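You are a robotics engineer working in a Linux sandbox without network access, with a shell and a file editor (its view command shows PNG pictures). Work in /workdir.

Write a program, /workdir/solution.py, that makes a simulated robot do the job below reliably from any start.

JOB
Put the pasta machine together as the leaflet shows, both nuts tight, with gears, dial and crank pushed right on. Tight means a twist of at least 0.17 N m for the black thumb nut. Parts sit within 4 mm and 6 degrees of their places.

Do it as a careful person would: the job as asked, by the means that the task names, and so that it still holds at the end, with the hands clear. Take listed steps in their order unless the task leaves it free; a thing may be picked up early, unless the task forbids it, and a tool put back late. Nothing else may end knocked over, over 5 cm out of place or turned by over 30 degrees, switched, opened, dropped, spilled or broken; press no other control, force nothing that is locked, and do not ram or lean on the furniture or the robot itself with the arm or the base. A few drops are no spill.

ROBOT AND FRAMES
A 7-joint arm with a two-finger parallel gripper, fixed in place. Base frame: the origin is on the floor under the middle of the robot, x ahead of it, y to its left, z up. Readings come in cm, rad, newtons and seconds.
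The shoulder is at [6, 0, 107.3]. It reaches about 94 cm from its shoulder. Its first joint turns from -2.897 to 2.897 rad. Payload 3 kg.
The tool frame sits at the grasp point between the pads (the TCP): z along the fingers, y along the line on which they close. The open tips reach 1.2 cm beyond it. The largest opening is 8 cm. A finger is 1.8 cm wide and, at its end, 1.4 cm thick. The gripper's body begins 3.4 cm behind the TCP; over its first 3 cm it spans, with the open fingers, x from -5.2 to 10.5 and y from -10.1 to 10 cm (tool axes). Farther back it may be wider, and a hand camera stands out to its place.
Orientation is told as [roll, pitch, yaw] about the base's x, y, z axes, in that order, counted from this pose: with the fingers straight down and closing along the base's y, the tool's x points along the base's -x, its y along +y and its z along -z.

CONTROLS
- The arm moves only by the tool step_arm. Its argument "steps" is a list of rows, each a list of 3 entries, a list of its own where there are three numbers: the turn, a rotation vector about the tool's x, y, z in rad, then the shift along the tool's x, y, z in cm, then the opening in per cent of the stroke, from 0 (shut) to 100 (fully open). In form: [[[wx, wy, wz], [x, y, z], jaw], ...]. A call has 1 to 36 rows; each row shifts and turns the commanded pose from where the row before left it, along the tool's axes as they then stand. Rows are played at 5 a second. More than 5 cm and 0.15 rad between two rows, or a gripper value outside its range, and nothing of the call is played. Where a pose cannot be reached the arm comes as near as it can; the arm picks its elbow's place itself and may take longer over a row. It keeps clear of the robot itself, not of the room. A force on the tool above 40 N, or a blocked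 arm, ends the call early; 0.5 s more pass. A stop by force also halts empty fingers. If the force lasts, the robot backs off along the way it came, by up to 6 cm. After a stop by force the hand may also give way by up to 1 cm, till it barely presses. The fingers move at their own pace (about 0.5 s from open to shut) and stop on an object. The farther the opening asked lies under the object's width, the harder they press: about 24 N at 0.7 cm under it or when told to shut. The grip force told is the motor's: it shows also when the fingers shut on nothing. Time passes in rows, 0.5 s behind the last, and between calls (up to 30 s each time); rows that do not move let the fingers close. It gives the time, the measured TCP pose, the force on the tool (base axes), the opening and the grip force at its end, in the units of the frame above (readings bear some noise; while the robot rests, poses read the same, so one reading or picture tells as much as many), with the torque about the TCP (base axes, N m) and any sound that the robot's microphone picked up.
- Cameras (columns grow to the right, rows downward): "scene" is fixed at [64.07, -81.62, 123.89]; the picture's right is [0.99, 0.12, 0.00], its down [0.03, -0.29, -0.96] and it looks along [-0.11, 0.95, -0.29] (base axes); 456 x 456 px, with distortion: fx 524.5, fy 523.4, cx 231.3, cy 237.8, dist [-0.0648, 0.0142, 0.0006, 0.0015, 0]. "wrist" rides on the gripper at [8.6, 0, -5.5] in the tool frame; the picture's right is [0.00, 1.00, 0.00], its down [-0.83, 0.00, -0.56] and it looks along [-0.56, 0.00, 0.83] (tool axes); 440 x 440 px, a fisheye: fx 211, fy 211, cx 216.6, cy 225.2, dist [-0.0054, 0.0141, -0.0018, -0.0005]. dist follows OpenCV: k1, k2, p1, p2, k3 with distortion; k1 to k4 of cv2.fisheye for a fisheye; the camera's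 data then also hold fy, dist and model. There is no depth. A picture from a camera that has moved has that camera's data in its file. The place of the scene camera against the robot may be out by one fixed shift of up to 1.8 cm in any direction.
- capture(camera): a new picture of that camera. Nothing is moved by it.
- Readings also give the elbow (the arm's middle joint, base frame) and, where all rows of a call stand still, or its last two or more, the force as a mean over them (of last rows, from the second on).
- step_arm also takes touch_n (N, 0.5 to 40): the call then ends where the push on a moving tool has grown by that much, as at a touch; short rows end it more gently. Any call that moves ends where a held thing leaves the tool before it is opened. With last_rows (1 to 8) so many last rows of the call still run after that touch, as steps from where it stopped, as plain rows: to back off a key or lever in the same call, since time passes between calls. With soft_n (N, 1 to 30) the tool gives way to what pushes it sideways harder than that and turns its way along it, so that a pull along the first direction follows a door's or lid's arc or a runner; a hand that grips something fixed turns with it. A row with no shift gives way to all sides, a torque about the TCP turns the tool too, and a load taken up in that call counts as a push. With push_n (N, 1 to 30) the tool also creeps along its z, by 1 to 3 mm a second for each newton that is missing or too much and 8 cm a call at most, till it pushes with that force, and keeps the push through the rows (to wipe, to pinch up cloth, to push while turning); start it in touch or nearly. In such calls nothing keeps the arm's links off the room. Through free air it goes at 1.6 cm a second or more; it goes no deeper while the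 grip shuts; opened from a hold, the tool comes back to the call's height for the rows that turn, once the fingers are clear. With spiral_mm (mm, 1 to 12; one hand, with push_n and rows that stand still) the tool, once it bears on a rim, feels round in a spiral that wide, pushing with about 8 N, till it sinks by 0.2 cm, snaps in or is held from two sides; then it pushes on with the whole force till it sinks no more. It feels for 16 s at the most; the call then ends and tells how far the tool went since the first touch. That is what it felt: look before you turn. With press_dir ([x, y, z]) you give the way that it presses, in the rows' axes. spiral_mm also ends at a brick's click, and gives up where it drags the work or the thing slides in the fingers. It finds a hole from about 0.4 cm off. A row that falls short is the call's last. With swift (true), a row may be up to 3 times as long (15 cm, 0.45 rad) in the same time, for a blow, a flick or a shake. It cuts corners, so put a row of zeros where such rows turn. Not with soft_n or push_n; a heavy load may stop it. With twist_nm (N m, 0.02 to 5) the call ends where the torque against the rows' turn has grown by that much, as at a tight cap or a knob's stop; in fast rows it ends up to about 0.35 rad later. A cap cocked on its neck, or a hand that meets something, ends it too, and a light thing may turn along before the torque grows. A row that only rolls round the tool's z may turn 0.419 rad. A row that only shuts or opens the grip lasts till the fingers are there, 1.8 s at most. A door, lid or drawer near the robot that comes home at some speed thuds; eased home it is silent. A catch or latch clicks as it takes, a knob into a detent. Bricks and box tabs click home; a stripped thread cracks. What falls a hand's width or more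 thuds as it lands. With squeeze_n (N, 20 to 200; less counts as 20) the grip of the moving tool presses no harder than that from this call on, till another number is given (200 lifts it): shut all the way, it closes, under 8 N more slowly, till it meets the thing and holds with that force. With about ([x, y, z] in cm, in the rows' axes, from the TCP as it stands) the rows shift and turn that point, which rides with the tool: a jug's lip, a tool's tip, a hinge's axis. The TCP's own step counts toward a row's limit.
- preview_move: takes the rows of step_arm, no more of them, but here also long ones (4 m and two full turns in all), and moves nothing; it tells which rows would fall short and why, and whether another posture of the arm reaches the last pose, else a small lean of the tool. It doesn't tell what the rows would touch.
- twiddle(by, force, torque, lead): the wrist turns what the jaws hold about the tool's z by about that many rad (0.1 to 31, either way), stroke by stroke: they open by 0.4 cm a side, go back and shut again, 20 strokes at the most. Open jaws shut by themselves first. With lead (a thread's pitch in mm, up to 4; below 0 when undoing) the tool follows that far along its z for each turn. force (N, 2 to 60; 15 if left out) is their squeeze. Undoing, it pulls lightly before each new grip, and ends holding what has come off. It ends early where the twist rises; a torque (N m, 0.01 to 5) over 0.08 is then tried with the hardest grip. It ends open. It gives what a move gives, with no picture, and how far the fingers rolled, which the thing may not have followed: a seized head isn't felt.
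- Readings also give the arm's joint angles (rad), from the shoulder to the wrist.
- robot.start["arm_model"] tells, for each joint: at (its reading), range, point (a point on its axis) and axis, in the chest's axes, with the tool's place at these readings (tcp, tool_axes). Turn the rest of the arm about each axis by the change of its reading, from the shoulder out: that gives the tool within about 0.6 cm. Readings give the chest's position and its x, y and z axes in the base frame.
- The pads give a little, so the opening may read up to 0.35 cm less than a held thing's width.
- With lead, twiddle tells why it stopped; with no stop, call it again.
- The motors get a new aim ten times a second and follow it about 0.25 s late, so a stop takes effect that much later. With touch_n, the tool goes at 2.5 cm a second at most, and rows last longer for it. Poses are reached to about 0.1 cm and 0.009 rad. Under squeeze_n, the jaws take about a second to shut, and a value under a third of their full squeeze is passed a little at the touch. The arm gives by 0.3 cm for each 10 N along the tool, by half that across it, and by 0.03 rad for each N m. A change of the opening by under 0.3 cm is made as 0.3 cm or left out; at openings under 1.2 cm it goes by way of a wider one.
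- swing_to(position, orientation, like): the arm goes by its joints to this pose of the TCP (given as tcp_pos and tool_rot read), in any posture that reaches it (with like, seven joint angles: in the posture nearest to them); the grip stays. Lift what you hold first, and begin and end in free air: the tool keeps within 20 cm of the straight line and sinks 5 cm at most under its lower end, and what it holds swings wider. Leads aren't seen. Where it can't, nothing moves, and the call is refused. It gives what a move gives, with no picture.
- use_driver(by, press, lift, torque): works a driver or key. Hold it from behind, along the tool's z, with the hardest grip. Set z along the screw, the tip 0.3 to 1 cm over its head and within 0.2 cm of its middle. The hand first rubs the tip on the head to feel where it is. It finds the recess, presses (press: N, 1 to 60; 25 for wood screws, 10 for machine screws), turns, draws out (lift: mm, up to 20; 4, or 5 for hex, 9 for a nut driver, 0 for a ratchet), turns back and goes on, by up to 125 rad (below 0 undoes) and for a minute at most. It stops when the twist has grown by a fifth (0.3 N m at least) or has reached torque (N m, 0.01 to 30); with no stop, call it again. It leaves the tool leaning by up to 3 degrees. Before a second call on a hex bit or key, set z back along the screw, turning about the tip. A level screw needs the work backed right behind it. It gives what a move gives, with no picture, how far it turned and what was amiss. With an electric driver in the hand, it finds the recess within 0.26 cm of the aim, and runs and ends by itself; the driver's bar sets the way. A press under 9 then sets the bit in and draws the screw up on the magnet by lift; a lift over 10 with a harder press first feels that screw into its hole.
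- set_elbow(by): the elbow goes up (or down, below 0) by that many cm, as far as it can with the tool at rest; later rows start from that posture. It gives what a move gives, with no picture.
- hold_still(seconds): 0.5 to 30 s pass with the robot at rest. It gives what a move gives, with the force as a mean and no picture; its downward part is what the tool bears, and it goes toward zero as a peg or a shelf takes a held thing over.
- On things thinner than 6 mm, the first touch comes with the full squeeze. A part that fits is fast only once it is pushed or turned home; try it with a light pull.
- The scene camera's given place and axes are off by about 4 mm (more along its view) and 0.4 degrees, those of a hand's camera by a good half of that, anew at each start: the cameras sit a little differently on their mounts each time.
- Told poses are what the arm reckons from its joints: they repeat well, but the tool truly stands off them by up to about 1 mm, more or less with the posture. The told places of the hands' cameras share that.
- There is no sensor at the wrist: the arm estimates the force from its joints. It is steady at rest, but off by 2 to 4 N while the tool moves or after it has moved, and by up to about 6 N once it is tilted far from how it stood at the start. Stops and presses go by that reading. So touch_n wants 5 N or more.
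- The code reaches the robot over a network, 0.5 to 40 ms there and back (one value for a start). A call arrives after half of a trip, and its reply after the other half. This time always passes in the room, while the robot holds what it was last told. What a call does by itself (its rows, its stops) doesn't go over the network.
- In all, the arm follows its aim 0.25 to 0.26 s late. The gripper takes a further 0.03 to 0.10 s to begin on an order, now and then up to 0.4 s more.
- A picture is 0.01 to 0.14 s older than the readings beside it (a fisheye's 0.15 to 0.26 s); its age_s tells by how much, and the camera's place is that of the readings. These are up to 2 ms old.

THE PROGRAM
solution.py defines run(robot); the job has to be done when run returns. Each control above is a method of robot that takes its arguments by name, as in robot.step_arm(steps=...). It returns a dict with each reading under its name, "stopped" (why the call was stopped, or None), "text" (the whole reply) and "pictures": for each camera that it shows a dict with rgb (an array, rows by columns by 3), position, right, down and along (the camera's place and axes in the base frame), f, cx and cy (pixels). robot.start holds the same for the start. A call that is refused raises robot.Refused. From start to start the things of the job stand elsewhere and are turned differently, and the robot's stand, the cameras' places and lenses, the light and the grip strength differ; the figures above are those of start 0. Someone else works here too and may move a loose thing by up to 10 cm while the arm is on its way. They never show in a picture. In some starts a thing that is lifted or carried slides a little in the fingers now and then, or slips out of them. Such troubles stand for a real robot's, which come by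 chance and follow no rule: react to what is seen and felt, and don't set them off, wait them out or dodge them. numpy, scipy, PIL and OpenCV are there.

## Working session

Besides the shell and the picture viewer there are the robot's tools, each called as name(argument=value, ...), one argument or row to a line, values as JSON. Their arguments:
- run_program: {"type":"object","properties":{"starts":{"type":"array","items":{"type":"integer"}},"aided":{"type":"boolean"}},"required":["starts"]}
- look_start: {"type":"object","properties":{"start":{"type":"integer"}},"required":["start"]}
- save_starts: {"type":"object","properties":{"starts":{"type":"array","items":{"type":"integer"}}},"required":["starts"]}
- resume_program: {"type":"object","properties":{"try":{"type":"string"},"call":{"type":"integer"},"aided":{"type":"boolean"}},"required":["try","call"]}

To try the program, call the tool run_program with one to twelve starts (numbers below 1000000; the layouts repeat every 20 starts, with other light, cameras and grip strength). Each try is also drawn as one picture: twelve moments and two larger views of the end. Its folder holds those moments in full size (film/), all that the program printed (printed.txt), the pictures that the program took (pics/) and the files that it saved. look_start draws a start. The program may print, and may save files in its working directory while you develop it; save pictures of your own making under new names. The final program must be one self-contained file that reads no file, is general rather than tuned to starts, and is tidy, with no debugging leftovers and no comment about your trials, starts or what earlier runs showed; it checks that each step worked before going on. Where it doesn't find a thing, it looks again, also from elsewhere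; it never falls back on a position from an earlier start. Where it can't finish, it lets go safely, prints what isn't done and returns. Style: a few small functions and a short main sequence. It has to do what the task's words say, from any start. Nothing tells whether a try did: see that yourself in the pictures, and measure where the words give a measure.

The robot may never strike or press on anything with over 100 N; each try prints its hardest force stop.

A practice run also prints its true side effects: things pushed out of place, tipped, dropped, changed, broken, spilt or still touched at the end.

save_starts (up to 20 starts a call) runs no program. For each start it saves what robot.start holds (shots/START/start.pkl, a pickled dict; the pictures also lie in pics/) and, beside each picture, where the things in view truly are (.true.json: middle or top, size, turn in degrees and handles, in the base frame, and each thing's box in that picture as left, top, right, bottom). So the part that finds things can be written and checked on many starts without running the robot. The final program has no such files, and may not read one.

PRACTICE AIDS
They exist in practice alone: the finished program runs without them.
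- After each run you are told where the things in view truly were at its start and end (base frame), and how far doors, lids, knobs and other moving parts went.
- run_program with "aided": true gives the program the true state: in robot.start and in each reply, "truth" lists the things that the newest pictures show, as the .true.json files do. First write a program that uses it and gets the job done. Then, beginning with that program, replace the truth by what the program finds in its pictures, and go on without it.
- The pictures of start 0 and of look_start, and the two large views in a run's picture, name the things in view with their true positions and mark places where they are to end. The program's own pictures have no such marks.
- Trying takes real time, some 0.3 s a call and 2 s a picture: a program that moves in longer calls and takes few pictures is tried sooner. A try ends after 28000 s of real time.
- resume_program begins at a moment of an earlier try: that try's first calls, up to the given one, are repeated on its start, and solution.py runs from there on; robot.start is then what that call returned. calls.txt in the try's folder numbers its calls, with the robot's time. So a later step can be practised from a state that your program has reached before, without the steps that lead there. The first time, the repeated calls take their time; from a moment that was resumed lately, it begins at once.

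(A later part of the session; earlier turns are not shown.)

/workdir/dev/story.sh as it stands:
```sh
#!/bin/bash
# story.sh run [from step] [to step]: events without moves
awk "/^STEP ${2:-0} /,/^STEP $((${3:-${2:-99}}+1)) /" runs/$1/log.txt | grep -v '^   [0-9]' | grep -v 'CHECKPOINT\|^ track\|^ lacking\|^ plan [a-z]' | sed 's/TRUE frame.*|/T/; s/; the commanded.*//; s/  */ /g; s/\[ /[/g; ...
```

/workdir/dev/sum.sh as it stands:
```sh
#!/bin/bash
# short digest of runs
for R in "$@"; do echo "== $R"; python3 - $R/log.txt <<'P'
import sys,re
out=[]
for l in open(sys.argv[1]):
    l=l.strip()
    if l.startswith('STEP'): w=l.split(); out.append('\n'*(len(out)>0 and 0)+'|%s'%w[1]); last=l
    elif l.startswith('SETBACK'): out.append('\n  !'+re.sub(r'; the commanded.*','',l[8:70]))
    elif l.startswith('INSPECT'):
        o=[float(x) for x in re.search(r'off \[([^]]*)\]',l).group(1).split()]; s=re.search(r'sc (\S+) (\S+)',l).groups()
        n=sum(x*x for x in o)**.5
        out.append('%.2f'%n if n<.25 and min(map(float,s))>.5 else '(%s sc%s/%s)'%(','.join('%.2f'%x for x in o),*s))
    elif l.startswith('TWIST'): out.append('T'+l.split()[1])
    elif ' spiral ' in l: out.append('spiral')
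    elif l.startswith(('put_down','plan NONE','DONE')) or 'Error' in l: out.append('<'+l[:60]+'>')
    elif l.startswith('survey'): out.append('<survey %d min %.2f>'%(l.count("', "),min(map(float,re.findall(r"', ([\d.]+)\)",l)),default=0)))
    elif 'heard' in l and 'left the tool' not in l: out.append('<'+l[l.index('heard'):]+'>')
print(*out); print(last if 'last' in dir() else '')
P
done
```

run_program(
  starts=[314,303,304,305,308,309,310,311,313,315,318,319],
)

```text
start 314: the program ran to its end; ended at 348 s after 134 calls; force stops 0; side effects: none; picture: runs/034_start314/film.png
truly, at the start (base frame, cm): pasta machine frame middle [44.0, -0.6, 80.6], turned -101.0 degrees; lower bearing middle [31.5, 27.5, 76.4], turned 86.0 degrees; upper bearing middle [48.5, 25.7, 76.5], turned -90.0 degrees; roller wiper middle [54.7, 26.7, 76.4], turned -91.0 degrees; pasta roller middle [56.6, -37.1, 76.9], turned 177.0 degrees; brass gear middle [39.8, -28.2, 76.9], turned 82.0 degrees; lower bearing middle [31.6, 17.6, 76.5], turned 132.0 degrees; upper bearing middle [46.6, 19.3, 76.5], turned -91.0 degrees; roller wiper middle [59.7, 26.6, 76.4], turned -91.0 degrees; pasta roller middle [62.6, -37.7, 76.9], turned 177.0 degrees; brass gear middle [39.3, -34.2, 76.9], turned 81.0 degrees; thickness dial middle [35.8, 32.3, 77.2], turned 84.0 degrees; pasta crank middle [45.2, 34.2, 76.9], turned 179.0 degrees; roller cover middle [48.3, -34.4, 76.4], turned -95.0 degrees; feed hopper middle [66.3, -13.0, 77.2], turned 88.0 degrees; flour catcher middle [63.5, 5.5, 76.6], turned -90.0 degrees
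truly, at the end (base frame, cm): pasta machine frame middle [44.0, -0.6, 80.6], turned -101.0 degrees; lower bearing middle [31.5, 27.5, 76.4], turned 86.0 degrees; upper bearing middle [48.5, 25.7, 76.5], turned -90.0 degrees; roller wiper middle [54.7, 26.7, 76.4], turned -91.0 degrees; pasta roller middle [56.6, -37.1, 76.9], turned 177.0 degrees; brass gear middle [39.8, -28.2, 76.9], turned 82.0 degrees; lower bearing middle [31.6, 17.6, 76.5], turned 132.0 degrees; upper bearing middle [46.6, 19.3, 76.5], turned -91.0 degrees; roller wiper middle [59.7, 26.6, 76.4], turned -91.0 degrees; pasta roller middle [62.6, -37.7, 76.9], turned 177.0 degrees; brass gear middle [39.3, -34.2, 76.9], turned 81.0 degrees; thickness dial middle [35.8, 32.3, 77.2], turned 84.0 degrees; pasta crank middle [45.2, 34.2, 76.9], turned 179.0 degrees; roller cover middle [48.3, -34.4, 76.4], turned -95.0 degrees; feed hopper middle [66.3, -13.0, 77.2], turned 88.0 degrees; flour catcher middle [40.2, 0.2, 77.0], turned -101.0 degrees
Setback: the arm can't get there
Setback: the arm can't get there
Setback: the arm can't get there
Setback: the arm can't get there
Setback: the arm can't get there
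 b.review,step))
           ~~~~~~~~~^^^^^^^^^^^^^^^^^^^^^^^^^^^^^^^^^^^^^^^^^^^^^^^
AssertionError

start 303: the program ran to its end; ended at 1666 s after 548 calls; force stops 0; side effects: none; picture: runs/034_start303/film.png
truly, at the start (base frame, cm): pasta machine frame middle [51.8, 31.6, 80.6], turned -45.0 degrees; lower bearing middle [27.2, 49.9, 76.5], turned -37.0 degrees; upper bearing middle [12.2, 56.2, 76.5], turned -24.0 degrees; roller wiper middle [36.1, 65.1, 76.4], turned -37.0 degrees; pasta roller middle [80.7, 16.0, 76.9], turned -141.0 degrees; brass gear middle [62.3, 11.3, 76.9], turned 124.0 degrees; lower bearing middle [31.6, 46.6, 76.5], turned -37.0 degrees; upper bearing middle [33.4, 57.4, 76.5], turned -43.0 degrees; roller wiper middle [39.2, 69.1, 76.4], turned -37.0 degrees; pasta roller middle [85.4, 19.7, 76.9], turned -141.0 degrees; brass gear middle [65.9, 6.5, 76.9], turned 124.0 degrees; thickness dial middle [20.4, 53.1, 77.2], turned 146.0 degrees; pasta crank middle [24.5, 61.9, 76.9], turned -127.0 degrees; roller cover middle [72.7, 12.5, 76.4], turned -53.0 degrees; feed hopper middle [70.4, 40.7, 77.2], turned -45.0 degrees; flour catcher middle [58.7, 52.3, 76.6], turned -45.0 degrees
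truly, at the end (base frame, cm): pasta machine frame middle [51.4, 31.6, 80.6], turned -44.0 degrees; lower bearing middle [57.0, 26.1, 80.7], turned -44.0 degrees; upper bearing middle [57.0, 26.1, 83.2], turned 136.0 degrees; pasta roller middle [50.6, 30.6, 81.9], turned 45.0 degrees; brass gear middle [59.1, 25.9, 81.9], turned -135.0 degrees; lower bearing middle [45.8, 37.1, 80.7], turned 135.0 degrees; upper bearing middle [45.8, 37.1, 83.2], turned 136.0 degrees; roller wiper middle [50.2, 30.4, 79.4], turned -44.0 degrees; pasta roller middle [52.4, 32.6, 81.9], turned -135.0 degrees; brass gear middle [57.3, 23.9, 81.9], turned 45.0 degrees; thickness dial middle [45.3, 39.6, 81.9], turned 46.0 degrees; pasta crank middle [41.8, 39.4, 79.4], turned -175.0 degrees; roller cover middle [51.3, 31.6, 84.8], turned -44.0 degrees; feed hopper middle [51.3, 31.6, 86.2], turned -44.0 degrees; flour catcher middle [51.2, 31.5, 77.0], turned -44.0 degrees; black thumb nut middle [54.1, 23.3, 85.8], turned -8.0 degrees
DONE

start 304: the program ran to its end; ended at 1649 s after 556 calls; force stops 0; side effects: none; picture: runs/034_start304/film.png
truly, at the start (base frame, cm): pasta machine frame middle [47.3, 33.7, 80.6], turned -44.0 degrees; lower bearing middle [25.1, 53.4, 76.5], turned 157.0 degrees; upper bearing middle [23.1, 71.0, 76.5], turned -69.0 degrees; roller wiper middle [31.4, 61.7, 76.4], turned -49.0 degrees; pasta roller middle [71.8, 17.3, 76.9], turned -133.0 degrees; brass gear middle [54.2, 10.2, 76.9], turned 132.0 degrees; lower bearing middle [23.1, 44.6, 76.5], turned -49.0 degrees; upper bearing middle [32.3, 50.8, 76.5], turned 111.0 degrees; roller wiper middle [35.2, 65.0, 76.4], turned -49.0 degrees; pasta roller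 middle [76.0, 21.6, 76.9], turned -133.0 degrees; brass gear middle [58.4, 5.9, 76.9], turned 131.0 degrees; thickness dial middle [13.5, 53.3, 77.2], turned 132.0 degrees; pasta crank middle [19.3, 61.0, 76.9], turned -139.0 degrees; roller cover middle [64.3, 12.7, 76.4], turned -45.0 degrees; feed hopper middle [63.3, 40.7, 77.2], turned -45.0 degrees; flour catcher middle [51.6, 52.3, 76.6], turned -45.0 degrees
truly, at the end (base frame, cm): pasta machine frame middle [47.1, 33.6, 80.6], turned -44.0 degrees; lower bearing middle [52.8, 28.2, 80.7], turned 136.0 degrees; upper bearing middle [52.8, 28.2, 83.2], turned -44.0 degrees; pasta roller middle [46.3, 32.6, 81.9], turned 46.0 degrees; brass gear middle [55.1, 27.9, 81.9], turned -134.0 degrees; lower bearing middle [41.5, 39.1, 80.7], turned -44.0 degrees; upper bearing middle [41.5, 39.1, 83.2], turned -44.0 degrees; pasta roller middle [48.2, 34.6, 81.9], turned -134.0 degrees; brass gear middle [53.1, 25.9, 81.9], turned 46.0 degrees; thickness dial middle [40.9, 41.6, 81.9], turned 46.0 degrees; pasta crank middle [37.5, 41.3, 79.4], turned -166.0 degrees; roller cover middle [47.2, 33.6, 84.8], turned -44.0 degrees; feed hopper middle [47.2, 33.6, 86.2], turned -44.0 degrees; flour catcher middle [47.0, 33.4, 77.0], turned -44.0 degrees; black thumb nut middle [49.9, 25.3, 85.8], turned -35.0 degrees; black thumb nut middle [44.4, 42.0, 85.8], turned -143.0 degrees
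DONE

start 305: the program ran to its end; ended at 1694 s after 567 calls; force stops 0; side effects: none; picture: runs/034_start305/film.png
truly, at the start (base frame, cm): pasta machine frame middle [48.5, 34.2, 80.6], turned -63.0 degrees; lower bearing middle [13.7, 55.1, 76.5], turned -108.0 degrees; upper bearing middle [22.6, 66.7, 76.5], turned -117.0 degrees; roller wiper middle [34.4, 61.4, 76.4], turned -40.0 degrees; pasta roller middle [78.8, 17.3, 76.9], turned -133.0 degrees; brass gear middle [61.2, 10.2, 76.9], turned 132.0 degrees; lower bearing middle [27.6, 40.7, 76.5], turned 173.0 degrees; upper bearing middle [32.0, 59.4, 76.5], turned -116.0 degrees; roller wiper middle [37.6, 65.2, 76.4], turned -40.0 degrees; pasta roller middle [83.1, 21.6, 76.9], turned -133.0 degrees; brass gear middle [65.5, 5.9, 76.9], turned 132.0 degrees; thickness dial middle [18.2, 50.1, 77.2], turned 138.0 degrees; pasta crank middle [22.6, 58.7, 76.9], turned -130.0 degrees; roller cover middle [71.4, 12.7, 76.4], turned -45.0 degrees; feed hopper middle [75.4, 39.4, 77.2], turned 137.0 degrees; flour catcher middle [58.7, 52.3, 76.6], turned -45.0 degrees
truly, at the end (base frame, cm): pasta machine frame middle [48.5, 34.1, 80.6], turned -64.0 degrees; lower bearing middle [52.0, 27.1, 80.7], turned 116.0 degrees; upper bearing middle [52.0, 27.1, 83.2], turned 116.0 degrees; pasta roller middle [47.4, 33.4, 81.9], turned -154.0 degrees; brass gear middle [54.0, 26.2, 81.9], turned -154.0 degrees; lower bearing middle [45.1, 41.1, 80.7], turned -64.0 degrees; upper bearing middle [45.1, 41.1, 83.2], turned 116.0 degrees; roller wiper middle [46.9, 33.4, 79.4], turned -64.0 degrees; pasta roller middle [49.7, 34.7, 81.9], turned -153.0 degrees; brass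 gear middle [51.5, 25.0, 81.9], turned 26.0 degrees; thickness dial middle [45.2, 43.7, 81.9], turned 30.0 degrees; pasta crank middle [42.0, 44.6, 79.4], turned 136.0 degrees; roller cover middle [48.6, 34.1, 84.8], turned -64.0 degrees; feed hopper middle [48.6, 34.1, 86.2], turned 116.0 degrees; flour catcher middle [48.3, 34.0, 77.0], turned -64.0 degrees; black thumb nut middle [48.3, 25.3, 85.8], turned -89.0 degrees
DONE

start 308: the program ran to its end; ended at 1751 s after 580 calls; force stops 0; side effects: none; picture: runs/034_start308/film.png
truly, at the start (base frame, cm): pasta machine frame middle [45.7, 39.3, 80.6], turned -30.0 degrees; lower bearing middle [25.8, 78.9, 76.5], turned 113.0 degrees; upper bearing middle [27.1, 63.0, 76.5], turned -47.0 degrees; roller wiper middle [31.6, 69.9, 76.4], turned -47.0 degrees; pasta roller middle [74.2, 22.7, 76.9], turned -136.0 degrees; brass gear middle [56.3, 16.3, 76.9], turned 129.0 degrees; lower bearing middle [23.9, 52.5, 76.5], turned -47.0 degrees; upper bearing middle [10.3, 64.1, 76.5], turned 123.0 degrees; roller wiper middle [35.3, 73.3, 76.4], turned -47.0 degrees; pasta roller middle [78.7, 26.8, 76.9], turned -136.0 degrees; brass gear middle [60.4, 11.9, 76.9], turned 129.0 degrees; thickness dial middle [14.0, 61.0, 77.2], turned 133.0 degrees; pasta crank middle [19.6, 68.8, 76.9], turned -137.0 degrees; roller cover middle [66.6, 18.5, 76.4], turned -47.0 degrees; feed hopper middle [63.3, 47.7, 77.2], turned -45.0 degrees; flour catcher middle [51.6, 59.4, 76.6], turned -45.0 degrees
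truly, at the end (base frame, cm): pasta machine frame middle [45.6, 39.2, 80.6], turned -30.0 degrees; lower bearing middle [52.4, 35.3, 80.7], turned -30.0 degrees; upper bearing middle [38.9, 43.2, 83.2], turned -31.0 degrees; pasta roller middle [45.0, 38.0, 81.9], turned 60.0 degrees; lower bearing middle [38.9, 43.2, 80.7], turned -31.0 degrees; upper bearing middle [52.4, 35.3, 83.2], turned 150.0 degrees; pasta roller middle [46.3, 40.4, 81.9], turned -121.0 degrees; thickness dial middle [37.7, 45.5, 81.9], turned 61.0 degrees; pasta crank middle [34.2, 44.2, 79.4], turned 107.0 degrees; roller cover middle [45.6, 39.3, 84.8], turned -30.0 degrees; feed hopper middle [45.6, 39.4, 86.2], turned -30.0 degrees; flour catcher middle [45.4, 39.0, 77.0], turned -30.0 degrees; black thumb nut middle [50.3, 31.8, 85.8], turned -146.0 degrees; black thumb nut middle [40.9, 46.7, 85.8], turned 12.0 degrees; first pasta machine board middle [24.8, 66.3, 75.5], turned -47.0 degrees; third pasta machine board middle [56.9, 54.1, 74.9], turned -45.0 degrees
Setback: the hopper can't be gripped as it lies
DONE

start 309: the program ran to its end; ended at 1744 s after 597 calls; force stops 0; side effects: none; picture: runs/034_start309/film.png
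truly, at the start (base frame, cm): pasta machine frame middle [42.5, 48.1, 80.6], turned -44.0 degrees; lower bearing middle [14.7, 58.1, 76.5], turned -43.0 degrees; upper bearing middle [18.9, 53.5, 76.5], turned -23.0 degrees; roller wiper middle [25.3, 72.2, 76.4], turned -43.0 degrees; pasta roller middle [69.0, 28.0, 76.9], turned -133.0 degrees; brass gear middle [51.5, 20.6, 76.9], turned 132.0 degrees; lower bearing middle [1.9, 64.7, 76.5], turned -154.0 degrees; upper bearing middle [24.3, 64.8, 76.5], turned -26.0 degrees; roller wiper middle [28.7, 75.9, 76.4], turned -43.0 degrees; pasta roller middle [73.2, 32.3, 76.9], turned -133.0 degrees; brass gear middle [55.8, 16.4, 76.9], turned 132.0 degrees; thickness dial middle [8.3, 62.1, 77.2], turned 136.0 degrees; pasta crank middle [13.3, 70.3, 76.9], turned -133.0 degrees; roller cover middle [61.6, 23.3, 76.4], turned -44.0 degrees; feed hopper middle [63.2, 50.2, 77.2], turned -50.0 degrees; flour catcher middle [48.1, 62.9, 76.6], turned -45.0 degrees
truly, at the end (base frame, cm): pasta machine frame middle [42.4, 48.0, 80.6], turned -44.0 degrees; lower bearing middle [36.8, 53.5, 80.7], turned 135.0 degrees; upper bearing middle [48.0, 42.5, 83.2], turned 136.0 degrees; pasta roller middle [41.5, 46.9, 81.9], turned -134.0 degrees; lower bearing middle [48.0, 42.5, 80.7], turned 136.0 degrees; upper bearing middle [36.8, 53.5, 83.2], turned -45.0 degrees; roller wiper middle [41.1, 46.7, 79.4], turned -44.0 degrees; pasta roller middle [43.3, 48.9, 81.9], turned -134.0 degrees; thickness dial middle [36.1, 55.9, 81.9], turned 46.0 degrees; pasta crank middle [32.6, 55.6, 79.4], turned 99.0 degrees; roller cover middle [42.3, 48.0, 84.8], turned -44.0 degrees; feed hopper middle [42.4, 48.0,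 86.2], turned -44.0 degrees; flour catcher middle [42.1, 47.8, 77.0], turned -44.0 degrees; black thumb nut middle [45.1, 39.6, 85.8], turned -28.0 degrees; black thumb nut middle [39.6, 56.4, 85.8], turned 166.0 degrees; first pasta machine board middle [18.7, 68.2, 75.5], turned -43.0 degrees
Setback: the part has slipped out of the fingers
DONE

start 310: the program ran to its end; ended at 2803 s after 556 calls; force stops 0; side effects: none; picture: runs/034_start310/film.png
truly, at the start (base frame, cm): pasta machine frame middle [40.9, 35.2, 80.6], turned -65.0 degrees; lower bearing middle [7.1, 49.5, 75.3], turned 127.0 degrees; upper bearing middle [22.3, 49.2, 76.5], turned -49.0 degrees; roller wiper middle [29.7, 61.5, 76.4], turned -45.0 degrees; pasta roller middle [73.5, 15.9, 76.9], turned -138.0 degrees; brass gear middle [55.4, 10.1, 76.9], turned 128.0 degrees; lower bearing middle [23.5, 73.0, 76.5], turned 132.0 degrees; upper bearing middle [31.8, 50.9, 76.5], turned 22.0 degrees; roller wiper middle [33.2, 65.1, 76.4], turned -45.0 degrees; pasta roller middle [78.1, 19.8, 76.9], turned -138.0 degrees; brass gear middle [59.4, 5.5, 76.9], turned 128.0 degrees; thickness dial middle [12.5, 51.9, 77.2], turned 132.0 degrees; pasta crank middle [17.7, 60.0, 76.9], turned -135.0 degrees; roller cover middle [65.8, 11.9, 76.4], turned -49.0 degrees; feed hopper middle [63.3, 40.7, 77.2], turned -45.0 degrees; flour catcher middle [51.6, 52.3, 76.6], turned -45.0 degrees
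truly, at the end (base frame, cm): pasta machine frame middle [40.8, 34.9, 80.6], turned -66.0 degrees; lower bearing middle [44.0, 27.8, 80.7], turned 114.0 degrees; upper bearing middle [44.0, 27.8, 83.2], turned -66.0 degrees; pasta roller middle [39.6, 34.4, 81.9], turned 25.0 degrees; brass gear middle [55.5, 10.1, 76.9], turned 130.0 degrees; lower bearing middle [37.6, 42.1, 80.7], turned 114.0 degrees; upper bearing middle [37.6, 42.1, 83.2], turned -66.0 degrees; roller wiper middle [39.2, 34.3, 79.4], turned -66.0 degrees; pasta roller middle [42.0, 35.5, 81.9], turned -156.0 degrees; brass gear middle [59.4, 5.6, 76.9], turned 130.0 degrees; thickness dial middle [12.5, 51.9, 77.2], turned -137.0 degrees; pasta crank middle [17.7, 60.0, 76.9], turned -135.0 degrees; roller cover middle [40.9, 34.9, 84.8], turned -66.0 degrees; feed hopper middle [63.3, 40.7, 77.2], turned -45.0 degrees; flour catcher middle [40.5, 34.9, 77.0], turned -66.0 degrees; black thumb nut middle [59.4, -2.0, 75.7], turned -56.0 degrees
Setback: the part has slipped out of the fingers
Setback: the part has slipped out of the fingers
Setback: the part has slipped out of the fingers
Setback: the thumb nut does not get tight
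Setback: the thumb nut does not get tight
Setback: the thumb nut does not get tight
Setback: the thumb nut does not get tight
 b.review,step))
           ~~~~~~~~~^^^^^^^^^^^^^^^^^^^^^^^^^^^^^^^^^^^^^^^^^^^^^^^
AssertionError

start 311: the program ran to its end; ended at 1863 s after 608 calls; force stops 0; side effects: none; picture: runs/034_start311/film.png
truly, at the start (base frame, cm): pasta machine frame middle [34.3, 32.9, 80.6], turned -62.0 degrees; lower bearing middle [16.4, 47.0, 76.5], turned 46.0 degrees; upper bearing middle [19.0, 52.9, 76.5], turned 41.0 degrees; roller wiper middle [23.8, 62.5, 76.4], turned -47.0 degrees; pasta roller middle [71.2, 13.7, 76.9], turned -159.0 degrees; brass gear middle [52.2, 14.9, 76.9], turned 106.0 degrees; lower bearing middle [16.0, 38.0, 75.3], turned 59.0 degrees; upper bearing middle [14.0, 69.9, 76.5], turned -175.0 degrees; roller wiper middle [27.4, 65.9, 76.4], turned -47.0 degrees; pasta roller middle [76.9, 15.6, 76.9], turned -159.0 degrees; brass gear middle [54.2, 9.3, 76.9], turned 106.0 degrees; thickness dial middle [6.2, 53.5, 77.2], turned 127.0 degrees; pasta crank middle [11.7, 61.4, 76.9], turned -137.0 degrees; roller cover middle [62.5, 12.8, 76.4], turned -71.0 degrees; feed hopper middle [56.2, 40.7, 77.2], turned -45.0 degrees; flour catcher middle [44.5, 52.3, 76.6], turned -45.0 degrees
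truly, at the end (base frame, cm): pasta machine frame middle [34.3, 33.0, 80.6], turned -62.0 degrees; lower bearing middle [30.7, 39.8, 80.7], turned 118.0 degrees; upper bearing middle [30.7, 39.8, 83.2], turned 118.0 degrees; pasta roller middle [33.2, 32.2, 81.9], turned -152.0 degrees; brass gear middle [40.1, 25.1, 81.9], turned -152.0 degrees; lower bearing middle [38.0, 26.0, 80.7], turned -62.0 degrees; upper bearing middle [38.0, 26.0, 83.2], turned -62.0 degrees; pasta roller middle [35.6, 33.5, 81.9], turned -152.0 degrees; brass gear middle [37.7, 23.7, 81.9], turned -152.0 degrees; thickness dial middle [30.9, 42.5, 81.9], turned 28.0 degrees; pasta crank middle [27.3, 43.2, 79.4], turned 106.0 degrees; roller cover middle [34.4, 32.9, 84.8], turned -62.0 degrees; feed hopper middle [34.5, 32.9, 86.2], turned -62.0 degrees; flour catcher middle [33.9, 32.8, 77.0], turned -62.0 degrees; black thumb nut middle [34.3, 24.1, 85.8], turned 170.0 degrees; black thumb nut middle [34.3, 41.8, 85.8], turned 103.0 degrees
DONE

start 313: the program ran to its end; ended at 412 s after 167 calls; force stops 0; side effects: none; picture: runs/034_start313/film.png
truly, at the start (base frame, cm): pasta machine frame middle [65.3, 5.9, 80.6], turned -92.0 degrees; lower bearing middle [54.5, 30.2, 76.5], turned -90.0 degrees; upper bearing middle [51.7, 25.6, 76.4], turned 97.0 degrees; roller wiper middle [75.1, 33.9, 76.4], turned -90.0 degrees; pasta roller middle [73.7, -30.8, 76.9], turned -180.0 degrees; brass gear middle [56.4, -23.0, 76.9], turned 85.0 degrees; lower bearing middle [66.9, 28.3, 76.5], turned 88.0 degrees; upper bearing middle [81.4, 44.0, 76.5], turned 88.0 degrees; roller wiper middle [80.1, 33.9, 76.4], turned -90.0 degrees; pasta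 roller middle [79.7, -31.0, 76.9], turned -180.0 degrees; brass gear middle [56.3, -29.0, 76.9], turned 85.0 degrees; thickness dial middle [56.1, 39.1, 77.2], turned 85.0 degrees; pasta crank middle [65.5, 41.2, 76.9], turned -180.0 degrees; roller cover middle [65.3, -28.6, 76.4], turned -91.0 degrees; feed hopper middle [83.5, -6.0, 77.2], turned -90.0 degrees; flour catcher middle [83.5, 10.5, 76.6], turned -90.0 degrees
truly, at the end (base frame, cm): pasta machine frame middle [65.3, 5.9, 80.6], turned -92.0 degrees; lower bearing middle [54.5, 30.2, 76.5], turned -90.0 degrees; upper bearing middle [51.7, 25.6, 76.4], turned 97.0 degrees; roller wiper middle [67.1, 5.9, 79.4], turned -92.0 degrees; pasta roller middle [73.7, -30.8, 76.9], turned -180.0 degrees; brass gear middle [56.4, -23.0, 76.9], turned 85.0 degrees; lower bearing middle [66.9, 28.3, 76.5], turned 88.0 degrees; upper bearing middle [81.4, 44.0, 76.5], turned 88.0 degrees; roller wiper middle [84.0, 32.9, 74.7], turned -90.0 degrees; pasta roller middle [79.7, -31.0, 76.9], turned -180.0 degrees; brass gear middle [56.3, -29.0, 76.9], turned 85.0 degrees; thickness dial middle [56.1, 39.1, 77.2], turned 127.0 degrees; pasta crank middle [65.5, 41.2, 76.9], turned -180.0 degrees; roller cover middle [65.3, -28.6, 76.4], turned -91.0 degrees; feed hopper middle [83.5, -6.0, 77.2], turned -90.0 degrees; flour catcher middle [65.0, 5.8, 77.0], turned -93.0 degrees
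Setback: the part has slipped out of the fingers
Setback: the wiper can't be set on its edge
Setback: the wiper can't be set on its edge
Setback: the wiper can't be set on its edge
Setback: the wiper can't be set on its edge
 b.review,step))
           ~~~~~~~~~^^^^^^^^^^^^^^^^^^^^^^^^^^^^^^^^^^^^^^^^^^^^^^^
AssertionError

start 315: the program ran to its end; ended at 1849 s after 620 calls; force stops 0; side effects: none; picture: runs/034_start315/film.png
truly, at the start (base frame, cm): pasta machine frame middle [33.3, 42.4, 80.6], turned -47.0 degrees; lower bearing middle [5.4, 54.1, 76.5], turned 91.0 degrees; upper bearing middle [10.5, 81.0, 76.5], turned 125.0 degrees; roller wiper middle [19.1, 72.1, 76.4], turned -45.0 degrees; pasta roller middle [63.8, 25.1, 76.9], turned -143.0 degrees; brass gear middle [45.2, 20.9, 76.9], turned 122.0 degrees; lower bearing middle [30.6, 66.4, 75.3], turned 5.0 degrees; upper bearing middle [13.7, 57.7, 76.5], turned -92.0 degrees; roller wiper middle [22.6, 75.7, 76.4], turned -45.0 degrees; pasta roller middle [68.6, 28.6, 76.9], turned -143.0 degrees; brass gear middle [48.7, 16.0, 76.9], turned 122.0 degrees; thickness dial middle [1.9, 62.5, 77.2], turned 133.0 degrees; pasta crank middle [7.1, 70.6, 76.9], turned -135.0 degrees; roller cover middle [55.7, 21.8, 76.4], turned -54.0 degrees; feed hopper middle [52.7, 51.3, 77.2], turned -45.0 degrees; flour catcher middle [41.0, 62.9, 76.6], turned -45.0 degrees
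truly, at the end (base frame, cm): pasta machine frame middle [33.2, 42.4, 80.6], turned -47.0 degrees; lower bearing middle [28.0, 48.1, 80.7], turned 132.0 degrees; upper bearing middle [38.5, 36.6, 83.2], turned -47.0 degrees; pasta roller middle [32.3, 41.3, 81.9], turned -137.0 degrees; lower bearing middle [38.5, 36.6, 80.7], turned -47.0 degrees; upper bearing middle [28.0, 48.1, 83.2], turned 132.0 degrees; pasta roller middle [34.3, 43.3, 81.9], turned -138.0 degrees; thickness dial middle [27.5, 50.7, 81.9], turned 44.0 degrees; pasta crank middle [24.0, 50.5, 79.4], turned 165.0 degrees; roller cover middle [33.2, 42.4, 84.8], turned -47.0 degrees; feed hopper middle [33.1, 42.4, 86.2], turned -47.0 degrees; flour catcher middle [33.1, 42.1, 77.0], turned -48.0 degrees; black thumb nut middle [35.5, 33.8, 85.8], turned -109.0 degrees; black thumb nut middle [31.0, 50.9, 85.8], turned 133.0 degrees; first pasta machine board middle [12.4, 68.3, 75.5], turned -45.0 degrees; third pasta machine board middle [46.3, 57.6, 74.9], turned -45.0 degrees
DONE

start 318: the program ran to its end; ended at 1967 s after 647 calls; force stops 0; side effects: none; picture: runs/034_start318/film.png
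truly, at the start (base frame, cm): pasta machine frame middle [46.3, 34.8, 80.6], turned -42.0 degrees; lower bearing middle [20.2, 47.4, 76.5], turned 142.0 degrees; upper bearing middle [23.8, 74.7, 76.5], turned 73.0 degrees; roller wiper middle [33.2, 65.1, 76.4], turned -45.0 degrees; pasta roller middle [75.3, 20.9, 76.9], turned -133.0 degrees; brass gear middle [57.7, 13.7, 76.9], turned 132.0 degrees; lower bearing middle [24.8, 58.2, 76.5], turned -44.0 degrees; upper bearing middle [26.8, 51.8, 76.5], turned 44.0 degrees; roller wiper middle [36.8, 68.6, 76.4], turned -45.0 degrees; pasta roller middle [79.5, 25.1, 76.9], turned -133.0 degrees; brass gear middle [61.9, 9.5, 76.9], turned 132.0 degrees; thickness dial middle [16.0, 55.4, 77.2], turned 132.0 degrees; pasta crank middle [21.2, 63.5, 76.9], turned -135.0 degrees; roller cover middle [67.9, 16.3, 76.4], turned -45.0 degrees; feed hopper middle [66.8, 44.2, 77.2], turned -45.0 degrees; flour catcher middle [55.2, 55.9, 76.6], turned -45.0 degrees
truly, at the end (base frame, cm): pasta machine frame middle [46.0, 34.8, 80.6], turned -40.0 degrees; lower bearing middle [40.1, 39.8, 80.7], turned 140.0 degrees; upper bearing middle [52.0, 29.7, 83.2], turned 140.0 degrees; pasta roller middle [45.2, 33.6, 81.9], turned -130.0 degrees; lower bearing middle [52.0, 29.7, 80.7], turned 140.0 degrees; upper bearing middle [40.1, 39.8, 83.2], turned -40.0 degrees; pasta roller middle [47.0, 35.8, 81.9], turned -130.0 degrees; thickness dial middle [39.3, 42.3, 81.9], turned 50.0 degrees; pasta crank middle [35.8, 41.8, 79.4], turned -154.0 degrees; roller cover middle [46.0, 34.7, 84.8], turned -40.0 degrees; feed hopper middle [46.0, 34.7, 86.2], turned -40.0 degrees; flour catcher middle [45.8, 34.5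, 77.0], turned -40.0 degrees; black thumb nut middle [49.3, 26.6, 85.8], turned -41.0 degrees; black thumb nut middle [42.7, 42.9, 85.8], turned 60.0 degrees; first pasta machine board middle [26.5, 61.2, 75.5], turned -45.0 degrees; third pasta machine board middle [60.5, 50.6, 74.9], turned -45.0 degrees
Setback: the part has slipped out of the fingers
Setback: the part has slipped out of the fingers
Setback: the gear is not in the fingers
DONE

start 319: the program ran to its end; ended at 1788 s after 587 calls; force stops 0; side effects: none; picture: runs/034_start319/film.png
truly, at the start (base frame, cm): pasta machine frame middle [33.3, 40.4, 80.6], turned -48.0 degrees; lower bearing middle [-0.1, 52.4, 76.5], turned 115.0 degrees; upper bearing middle [7.1, 58.4, 76.5], turned 117.0 degrees; roller wiper middle [16.0, 68.8, 76.4], turned -44.0 degrees; pasta roller middle [57.6, 23.7, 76.9], turned -133.0 degrees; brass gear middle [40.1, 16.4, 76.9], turned 132.0 degrees; lower bearing middle [8.2, 52.5, 76.5], turned 138.0 degrees; upper bearing middle [15.9, 57.9, 76.5], turned -44.0 degrees; roller wiper middle [19.5, 72.5, 76.4], turned -44.0 degrees; pasta roller middle [61.8, 28.0, 76.9], turned -133.0 degrees; brass gear middle [44.3, 12.2, 76.9], turned 132.0 degrees; thickness dial middle [-1.0, 58.8, 77.2], turned 131.0 degrees; pasta crank middle [4.0, 67.0, 76.9], turned -134.0 degrees; roller cover middle [50.2, 19.1, 76.4], turned -45.0 degrees; feed hopper middle [51.9, 47.5, 77.2], turned 130.0 degrees; flour catcher middle [37.5, 59.4, 76.6], turned -45.0 degrees
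truly, at the end (base frame, cm): pasta machine frame middle [33.4, 40.3, 80.6], turned -48.0 degrees; lower bearing middle [38.6, 34.4, 80.7], turned 132.0 degrees; upper bearing middle [38.6, 34.4, 83.2], turned 132.0 degrees; pasta roller middle [32.4, 39.2, 81.9], turned 42.0 degrees; lower bearing middle [28.2, 46.1, 80.7], turned 131.0 degrees; upper bearing middle [28.2, 46.1, 83.2], turned -49.0 degrees; roller wiper middle [32.0, 39.1, 79.4], turned -48.0 degrees; pasta roller middle [34.5, 41.1, 81.9], turned -139.0 degrees; thickness dial middle [27.8, 48.7, 81.9], turned 43.0 degrees; pasta crank middle [24.1, 48.5, 79.4], turned 128.0 degrees; roller cover middle [33.4, 40.2, 84.8], turned -48.0 degrees; feed hopper middle [33.4, 40.2, 86.2], turned 132.0 degrees; flour catcher middle [33.2, 40.1, 77.0], turned -48.0 degrees; black thumb nut middle [31.2, 48.8, 85.8], turned 180.0 degrees; black thumb nut middle [35.5, 31.7, 85.8], turned 166.0 degrees; first pasta machine board middle [9.4, 64.8, 75.5], turned -44.0 degrees
Setback: the upper bearing has moved
DONE
```

```bash
cd /workdir; dev/sum.sh runs/034* | cut -c1-420
```

```text
== runs/034_start303
<survey 17 min 0.65> |0 (0.06,-3.52,0.22 sc0.67/0.88) 0.16 |1 0.13 |2 0.08 |3 spiral 0.07 |4 spiral 0.05 |5 0.05 |6 0.09 |7 0.06 |8 0.05 |9 0.08 |10 spiral (-0.03,-0.01,0.56 sc0.85/0.83) T0.2- T0.2- T0.2- T0.2+ T0.3+ 0.03 |11 spiral (-0.04,-0.01,0.58 sc0.73/0.79) T0.2- T0.2- T0.2- T0.2+ T0.3+ 0.06 |12 spiral 0.13 |13 spiral 0.16 |14 0.21 |15 0.17 |16 (-0.35,0.03,-0.12 sc0.78/0.70) 0.20 |17 0.08 |18 0.07 |19 0.09 |20 
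STEP 21 crank real 4049 cpu 405
== runs/034_start304
<survey 17 min 0.66> |0 (-0.08,-3.56,-0.24 sc0.75/0.84) 0.13 |1 0.06 |2 spiral 0.12 |3 spiral 0.05 |4 0.06 |5 0.05 |6 0.03 |7 0.09 |8 0.05 |9 0.06 |10 (-0.02,-0.03,0.58 sc0.83/0.77) T0.2- T0.2- T0.2- T0.2+ T0.3+ 0.06 |11 (-0.02,-0.06,0.63 sc0.76/0.76) T0.2- T0.2- T0.2- T0.2+ T0.3+ 0.05 |12 0.04 |13 0.15 |14 spiral (-0.26,-0.03,0.04 sc0.65/0.62) |15 0.09 |16 (-0.36,0.05,-0.09 sc0.67/0.80) 0.12 |17 0.07 |18 0.09 |19 0.
STEP 21 crank real 3981 cpu 403
== runs/034_start305
<survey 17 min 0.79> |0 (-0.03,-3.54,0.12 sc0.72/0.89) 0.09 |1 spiral spiral 0.12 |2 spiral 0.15 |3 spiral 0.07 |4 0.06 |5 0.08 |6 0.07 |7 0.03 |8 0.08 |9 0.05 |10 (0.05,-0.03,0.56 sc0.83/0.79) T0.2- T0.2- T0.2- T0.2+ T0.3+ 0.10 |11 (-0.01,0.01,0.53 sc0.85/0.75) T0.2- T0.2- T0.2- T0.2+ T0.3+ 0.08 |12 spiral 0.07 |13 0.05 |14 0.10 |15 0.10 |16 (-0.33,0.02,-0.08 sc0.75/0.75) (0.13,0.18,-0.23 sc0.70/0.73) |17 0.05 |18 0
STEP 21 crank real 3919 cpu 359
== runs/034_start308
<survey 17 min 0.70> |0 (-0.16,-3.66,-0.12 sc0.84/0.80) 0.20 |1 0.06 |2 spiral 0.13 |3 spiral 0.09 |4 0.09 |5 0.19 |6 0.01 |7 0.07 |8 0.08 |9 0.08 |10 <plan NONE thumb nut> (0.04,0.06,0.54 sc0.68/0.81) T0.2- T0.2- T0.2- T0.2+ T0.3+ 0.04 |11 <plan NONE thumb nut> <put_down [25.63 44.34 75.78] up [1. 0. 0.]> (0.00,0.03,0.61 sc0.79/0.87) T0.2- T0.2- T0.2- T0.2+ T0.3+ 0.03 |12 <plan NONE hopper> 
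  !the hopper can't be gripped as it lies <plan NONE hopper> spiral 0.21 |13 0.16 |14 0.21 |15 0.15 |16 (-0.36,0.01,-0.16 sc0.75/0.86) 0.17 |17 0.23 |18 0.10 |19 0.16 |20 0.14 |21 0.15 0.15 <DONE>
STEP 21 crank real 4236 cpu 473
== runs/034_start309
<survey 17 min 0.73> |0 (-0.11,-3.63,0.63 sc0.74/0.89) 0.16 |1 0.06 |2 0.09 |3 spiral 0.08 |4 
  !the part has slipped out of the fingers <plan NONE lower bearing> <put_down [37.93 29.58 75.9 ] up [0.26 0.   0.97]> 0.08 |5 0.10 |6 0.06 |7 0.06 |8 0.08 |9 0.11 |10 (0.03,-0.00,0.62 sc0.76/0.76) T0.2- T0.2- T0.2- T0.2+ T0.3+ 0.02 |11 (-0.05,0.01,0.59 sc0.80/0.84) T0.2- T0.2- T0.2- T0.2+ T0.3+ 0.07 |12 spiral 0.11 |13 0.08 |14 0.05 |15 0.09 |16 (-0.28,0.08,-0.08 sc0.82/0.75) 0.12 |17 0.08 |18 0.03 |19 0.13 |20 <pl
STEP 21 crank real 4003 cpu 366
== runs/034_start310
<survey 17 min 0.63> |0 (-0.11,-3.53,0.08 sc0.57/0.79) 0.16 |1 spiral 0.14 |2 spiral 0.09 |3 <plan NONE lower bearing> 
  !the part has slipped out of the fingers <plan NONE lower bearing> <plan NONE lower bearing> <put_down [46.19 13.64 75.32] up [1. 0. 0.]> <plan NONE lower bearing> 
  !the part has slipped out of the fingers <plan NONE lower bearing> <plan NONE lower bearing> <plan NONE lower bearing> <put_down [46.19 13.64 75.9 ] up [-0.26  0.    0.97]> 0.05 |4 <plan NONE lower bearing> <plan NONE lower bearing> <put_down [27.44 34.89 75.9 ] up [-0.26  0.    0.97]> 0.09 |5 0.09 |6 0.05 |7 0.05 |8 0.12 |9 0.06 |10 <plan NONE thumb nut> 
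  !the part has slipped out of the fingers <plan NONE thumb nut> (0.07,-0.01,-0.40 sc0.74/0.77) T0.2- T0.2- T0.2- T0.2- T0.2- T0.2- T0.2- T0.2- 
  !the thumb nut does not get tight <plan NONE thumb nut> (0.04,-0.05,-0.41 sc0.75/0.76) T0.2- T0.2- T0.2- T0.2- T0.2- T0.2- T0.2- T0.2- 
  !the thumb nut does not get tight <plan NONE thumb nut> (0.01,-0.05,-0.45 sc0.79/0.76) T0.2- T0.2- T0.2- T0.2- T0.2- T0.2- T0.2- T0.2- 
  !the thumb nut does not get tight <plan NONE thumb nut> (0.05,-0.00,-0.45 sc0.80/0.73) T0.2- T0.2- T0.2- T0.2- T0.2- T0.2- T0.2- T0.2- 
  !the thumb nut does not get tight <AssertionError>
STEP 10 thumb nut real 2705 cpu 375
== runs/034_start311
<survey 17 min 0.75> |0 (-0.08,-3.52,0.43 sc0.60/0.91) (-0.15,-0.18,-0.20 sc0.75/0.89) |1 0.07 |2 0.06 |3 <plan NONE lower bearing> 0.07 |4 <plan NONE lower bearing> <plan NONE lower bearing> <put_down [44.59  7.74 75.32] up [-1.  0.  0.]> <plan NONE lower bearing> <put_down [60.84 28.49 75.9 ] up [0.26 0.   0.97]> spiral 0.06 |5 0.02 |6 0.09 |7 0.08 |8 0.05 |9 0.09 |10 (0.06,-0.04,0.54 sc0.73/0.80) T0.2- T0.2- T0.2-
STEP 21 crank real 4154 cpu 417
== runs/034_start313
<survey 17 min 0.76> |0 (-0.00,-3.61,-0.04 sc0.67/0.91) 0.18 |1 0.11 |2 
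  !the part has slipped out of the fingers <plan NONE wiper> 
  !the wiper can't be set on its edge <plan NONE wiper> <plan NONE wiper> 
  !the wiper can't be set on its edge <plan NONE wiper> <plan NONE wiper> 
  !the wiper can't be set on its edge <plan NONE wiper> <plan NONE wiper> 
  !the wiper can't be set on its edge <AssertionError>
STEP 2 wiper real 1256 cpu 169
== runs/034_start314
<survey 17 min 0.78> |0 (-0.03,-3.53,0.39 sc0.68/0.87) 
  !the arm can't get there (-0.01,-3.48,0.36 sc0.67/0.85) 
  !the arm can't get there (0.01,-3.46,0.34 sc0.67/0.85) 
  !the arm can't get there (-0.00,-3.46,0.33 sc0.72/0.87) 
  !the arm can't get there (-0.01,-3.46,0.33 sc0.68/0.87) 
  !the arm can't get there <AssertionError>
STEP 0 flour catcher real 1036 cpu 146
== runs/034_start315
<survey 17 min 0.65> |0 (0.02,-3.56,0.14 sc0.67/0.82) 0.13 |1 0.18 |2 spiral spiral 0.11 |3 <plan NONE lower bearing> spiral 0.04 |4 <plan NONE lower bearing> <plan NONE lower bearing> <put_down [14.19 45.17 75.9 ] up [-0.26  0.    0.97]> <plan NONE lower bearing> <put_down [ 5.39 54.1  76.63] up [-0.01  0.    1.  ]> spiral 0.18 |5 0.03 |6 0.06 |7 0.03 |8 0.03 |9 0.06 |10 (0.04,-0.04,0.61 sc0.78/0.76) T0.2- T0.2- T0.
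STEP 21 crank real 4377 cpu 503
== runs/034_start318
<survey 17 min 0.59> |0 (-0.00,-3.52,0.01 sc0.61/0.87) 0.06 |1 0.09 |2 spiral 0.13 |3 spiral 0.12 |4 
  !the part has slipped out of the fingers <plan NONE lower bearing> <put_down [20.22 47.29 76.55] up [0. 0. 1.]> 0.08 |5 0.14 |6 0.10 |7 0.04 |8 0.04 |9 0.04 |10 spiral (0.01,0.01,0.56 sc0.74/0.82) T0.2- T0.2- T0.2- T0.2+ T0.3+ 0.04 |11 (-0.04,0.00,0.53 sc0.84/0.85) T0.2- T0.2- T0.2- T0.2+ T0.3+ 0.09 |12 0.04 |13 
  !the part has slipped out of the fingers 
  !the gear is not in the fingers 0.14 |14 <plan NONE gear> <put_down [28.05 38.05 75.76] up [-0.26  0.    0.97]> 0.09 |15 0.11 |16 (-0.38,-0.01,-0.09 sc0.84/0.82) 0.17 |17 0.06 |18 0.08 |19 0.01 |20 0.10 |21 0.12 0.13 <DONE>
STEP 21 crank real 4357 cpu 500
== runs/034_start319
<survey 17 min 0.63> |0 (0.02,-3.54,0.22 sc0.57/0.77) 0.08 |1 0.07 |2 spiral 0.09 |3 0.06 |4 spiral 0.09 |5 0.19 |6 0.07 |7 0.08 |8 
  !the upper bearing has moved 0.02 |9 0.09 |10 <plan NONE thumb nut> (0.03,-0.00,0.58 sc0.70/0.76) T0.2- T0.2- T0.2- T0.2+ T0.3+ 0.06 |11 <plan NONE thumb nut> <plan NONE thumb nut> <put_down [13.87 41.85 75.78] up [1. 0. 0.]> (-0.05,-0.02,0.59 sc0.81/0.79) T0.2- T0.2- T0.2- T0.2+ T0.3+ 0.09 |12 0.08 |13 0.13 |14 (0.09,-0.02,0.01 sc0.39/0.58) |15 0.12 |16 (-0.39,-0.07,-0.06 sc0.80/0.70) 0.14 |17 0.06 |18 0.06 |19 0.
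STEP 21 crank real 4126 cpu 467
```

```bash
cd /workdir; awk '/^STEP 0 /,0' runs/034_start314/log.txt | sed -n '22,48p' | cut -c1-230 | sed 's/  */ /g; s/out of reach, approached as far as the arm can://'; echo; dev/story.sh 034_start310 10 11; dev/story.sh 034_start313 2 2; dev/story.sh 034_start308 12 12
```

```text
 59 t178 5 [35.15 -2.05 77.62] F [-0.1 0.3 -0.1] w 0.91 0.0 q [-2.16 -0.31 2.43 2.86 1.37 0.2 -2.44]
 60 t181 7 8 [35.18 -2.05 81.61] F [ 0.4 -1.2 -1. ] w 0.91 0.1 q [-1.34 -0.13 1.49 3. 0.72 0.19 -1.94]
 61 t184 11 [47.91 -2.94 95.8 ] F [-0.7 0.7 -1.4] w 8.0 0.2 q [-1.2 -0.48 1.16 2.59 0.6 0.85 -1.89]
 62 t187 swing_to [47.86 -2.84 95.87] [47.9 -2.88 95.9 ] None q [ 0.04 -0.21 -0.11 2.63 -0.03 0.72 -1.43]
 63 t190 16 [40.71 0.04 91.78] F [ 0.8 -0.4 -2. ] w 8.0 0.0 q [-0.13 -0.33 0.16 2.88 0.08 0.59 0.13]
 65 t193 10 [ 50.94 -10.07 91.47] F [ 0.5 0.2 -2.5] w 8.0 0.0 q [-0.26 0.01 0.04 2.52 -0.01 0.62 -0.03]
 INSPECT flour catcher off [-0.03 -3.53 0.39] [-0. 0.1 -0.4] sc 0.68 0.87 [44.03 -0.48 74.47] 
 67 t199 24 [34.54 1.09 92.47] F [-0.6 -1.4 -1.2] w 0.0 24.9 q [ 0.89 -0.84 -0.87 3.03 -1.18 1.06 -0.13]  row 20 (row 20: the arm would meet the robot's body; short by 1.1 cm a
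 68 t201 9 [47.92 1.61 95.73] F [ 0.8 -1. -1.3] w 0.0 25.8 q [ 1.31 -0.67 -1.29 2.57 -0.81 0.97 -0.49]
 69 t204 swing_to [47.94 1.68 95.93] [47.96 1.72 95.9 ] None q [ 0.05 -0.21 -0.01 2.63 -0. 0.72 -1.08]
 70 t207 14 [34.52 2.1 92.3 ] F [ 0.8 -1.5 -1.8] w 0.0 25.5 q [ 0.9 -0.82 -0.86 3.03 -1.15 1.02 -0.3 ]  row 11 (row 11: the arm would meet the robot's body; short by 1.5 cm a
 SETBACK the arm can't get there
 71 t209 5 [34.52 2.11 92.3 ] F [ 0.9 -1.3 -1.8] w 0.61 0.1 q [ 0.89 -0.82 -0.86 3.03 -1.15 1.02 -0.3 ]
 72 t212 6 8 [33.91 3.24 96.1 ] F [ 1. -1.7 -1.8] w 0.61 0.0 q [ 0.9 -0.94 -0.72 3.02 -1.01 1.16 -0.35]
 73 t214 9 [47.7 4.82 95.92] F [ 1.8 -0.3 -0.9] w 8.0 0.0 q [ 1.35 -0.61 -1.25 2.58 -0.74 0.93 -0.64]
 74 t217 swing_to [47.69 4.96 95.91] [47.71 4.96 95.9 ] None q [ 0.12 -0.21 0. 2.62 0. 0.73 -1.19]
 75 t220 16 [40.57 0.08 91.81] F [-0.3 -0.3 -2.2] w 8.0 0.0 q [-0.12 -0.34 0.14 2.88 0.09 0.58 0.13]
 77 t223 11 [ 50.85 -10.04 91.58] F [ 0.5 0.8 -0.8] w 8.0 0.1 q [-0.24 0. 0.02 2.52 -0. 0.61 -0.03]
 plan flour catcher w 0.75 tcp in part [-0.08 -5.22 1.79] picktilt 15 room 0.66 lean [-15. -0.] cam [1. 0.] end [ 0. -3.6 1.2]
 79 t226 10 [40.62 0.08 91.4 ] F [ 0.5 -1. -0.4] w 8.0 0.1 q [-0.11 -0.32 0.13 2.88 0.07 0.58 0.14]
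 81 t229 10 [ 50.88 -10. 91.44] F [ 0.5 -0.7 -1.6] w 8.0 0.0 q [-0.23 0.01 0.01 2.52 -0. 0.61 -0.03]
 INSPECT flour catcher off [-0.01 -3.48 0.36] [ 0. 0.3 -0.6] sc 0.67 0.85 [44.02 -0.51 74.48] 
 83 t234 24 [34.69 0.96 92.43] F [-0.1 -0.1 -2.3] w 0.0 21.6 q [ 0.87 -0.83 -0.86 3.03 -1.18 1.03 -0.12]  row 19 (row 19: the arm would meet the robot's body; short by 0.3 cm a
 84 t237 9 [47.94 1.48 95.82] F [ 0.2 -0.1 -1.8] w 0.0 21.1 q [ 1.3 -0.65 -1.28 2.57 -0.79 0.96 -0.49]
 85 t240 swing_to [47.99 1.5 95.86] [47.97 1.53 95.9 ] None q [ 0.04 -0.21 -0. 2.62 0. 0.72 -1.07]
 86 t242 14 [34.49 2.13 92.35] F [-1.2 0. 0.2] w 0.0 20.9 q [ 0.9 -0.82 -0.86 3.03 -1.16 1.02 -0.29]  row 11 (row 11: the arm would meet the robot's body; short by 1.5 cm a
 SETBACK the arm can't get there

STEP 10 thumb nut
 plan NONE thumb nut
 locate thumb nut [68.14 -2.47 75.97] sc 0.91 tilt 12.0
 SETBACK the part has slipped out of the fingers
 plan NONE thumb nut
 locate thumb nut [57.29 12.17 75.73] sc 0.86 tilt 16.0
 locate thumb nut [57.29 12.19 75.64] sc 0.86 tilt 11.0
 INSPECT thumb nut off [0.07 -0.01 -0.4 ] [-0. 0.1 -0. ] sc 0.74 0.77 [40.9 35.17 74.54] 
 TWIST 0.2- 3.77 ['fingers rolled: 12.497']
 TWIST 0.2- 3.79 ['fingers rolled: 12.497']
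 TWIST 0.2- 3.77 ['fingers rolled: 12.497']
 TWIST 0.2- 3.76 ['fingers rolled: 12.497']
 TWIST 0.2- 3.67 ['fingers rolled: 12.497']
 TWIST 0.2- 3.77 ['fingers rolled: 12.497']
 SETBACK the thumb nut does not get tight
 plan NONE thumb nut
 INSPECT thumb nut off [0.04 -0.05 -0.41] [-0. 0.1 0.2] sc 0.75 0.76 [40.9 35.12 74.54] 
 TWIST 0.2- 3.66 ['fingers rolled: 12.497']
 TWIST 0.2- 3.76 ['fingers rolled: 12.497']
 TWIST 0.2- 3.74 ['fingers rolled: 12.497']
 TWIST 0.2- 3.71 ['fingers rolled: 12.497']
 TWIST 0.2- 3.59 ['fingers rolled: 12.497']
 SETBACK the thumb nut does not get tight
 plan NONE thumb nut
 INSPECT thumb nut off [0.01 -0.05 -0.45] [0. 0.1 0.6] sc 0.79 0.76 [40.86 35.05 74.54] 
 TWIST 0.2- 3.71 ['fingers rolled: 12.497']
 TWIST 0.2- 3.6 ['fingers rolled: 12.497']
 TWIST 0.2- 3.59 ['fingers rolled: 12.497']
 SETBACK the thumb nut does not get tight
 plan NONE thumb nut
 INSPECT thumb nut off [0.05 -0. -0.45] [0. 0.1 0.9] sc 0.80 0.73 [40.85 34.97 74.54] 
 TWIST 0.2- 3.71 ['fingers rolled: 12.497']
 TWIST 0.2- 3.59 ['fingers rolled: 12.497']
 TWIST 0.2- 3.6 ['fingers rolled: 12.497']
 TWIST 0.2- 3.59 ['fingers rolled: 12.497']
 SETBACK the thumb nut does not get tight
Traceback (most recent call last):
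 File "solution.py", line 1519, in run
 assert b.attempt(partial(b.install if i<17 else b.review,step))
 ~~~~~~~~~^^^^^^^^^^^^^^^^^^^^^^^^^^^^^^^^^^^^^^^^^^^^^^^
AssertionError

STEP 2 wiper
 locate wiper [80.16 33.83 76.4 ] sc 1.03 tilt 0.0
 SETBACK the part has slipped out of the fingers
 locate wiper [84. 32.87 74.77] sc 0.89 tilt 90.0
 locate wiper [84.23 32.84 74.89] sc 0.83 tilt 90.0
 plan NONE wiper
 SETBACK the wiper can't be set on its edge
 plan NONE wiper
 locate wiper [84.04 32.86 74.72] sc 0.89 tilt 90.0
 plan NONE wiper
 SETBACK the wiper can't be set on its edge
 seek [(([82.65, 32.72, 76.39]), 0.73)]
 plan NONE wiper
 locate wiper [84.07 32.85 74.71] sc 0.87 tilt 90.0
 plan NONE wiper
 SETBACK the wiper can't be set on its edge
 plan NONE wiper
 locate wiper [83.99 32.87 74.83] sc 0.85 tilt 90.0
 plan NONE wiper
 SETBACK the wiper can't be set on its edge
Traceback (most recent call last):
 File "solution.py", line 1519, in run
 assert b.attempt(partial(b.install if i<17 else b.review,step))
 ~~~~~~~~~^^^^^^^^^^^^^^^^^^^^^^^^^^^^^^^^^^^^^^^^^^^^^^^
AssertionError

STEP 12 hopper
 locate hopper [63.61 48.19 78.08] sc 0.63 tilt 58.0
 plan NONE hopper
 detour NONE
 SETBACK the hopper can't be gripped as it lies
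 plan NONE hopper
 locate hopper [63.24 47.78 77.21] sc 0.60 tilt 0.0
 INSPECT hopper off [-0.18 0.07 0.08] [-0.5 0.8 -0.2] sc 0.62 0.84 [45.59 39.3 74.52] 
STEP 13 gear
```

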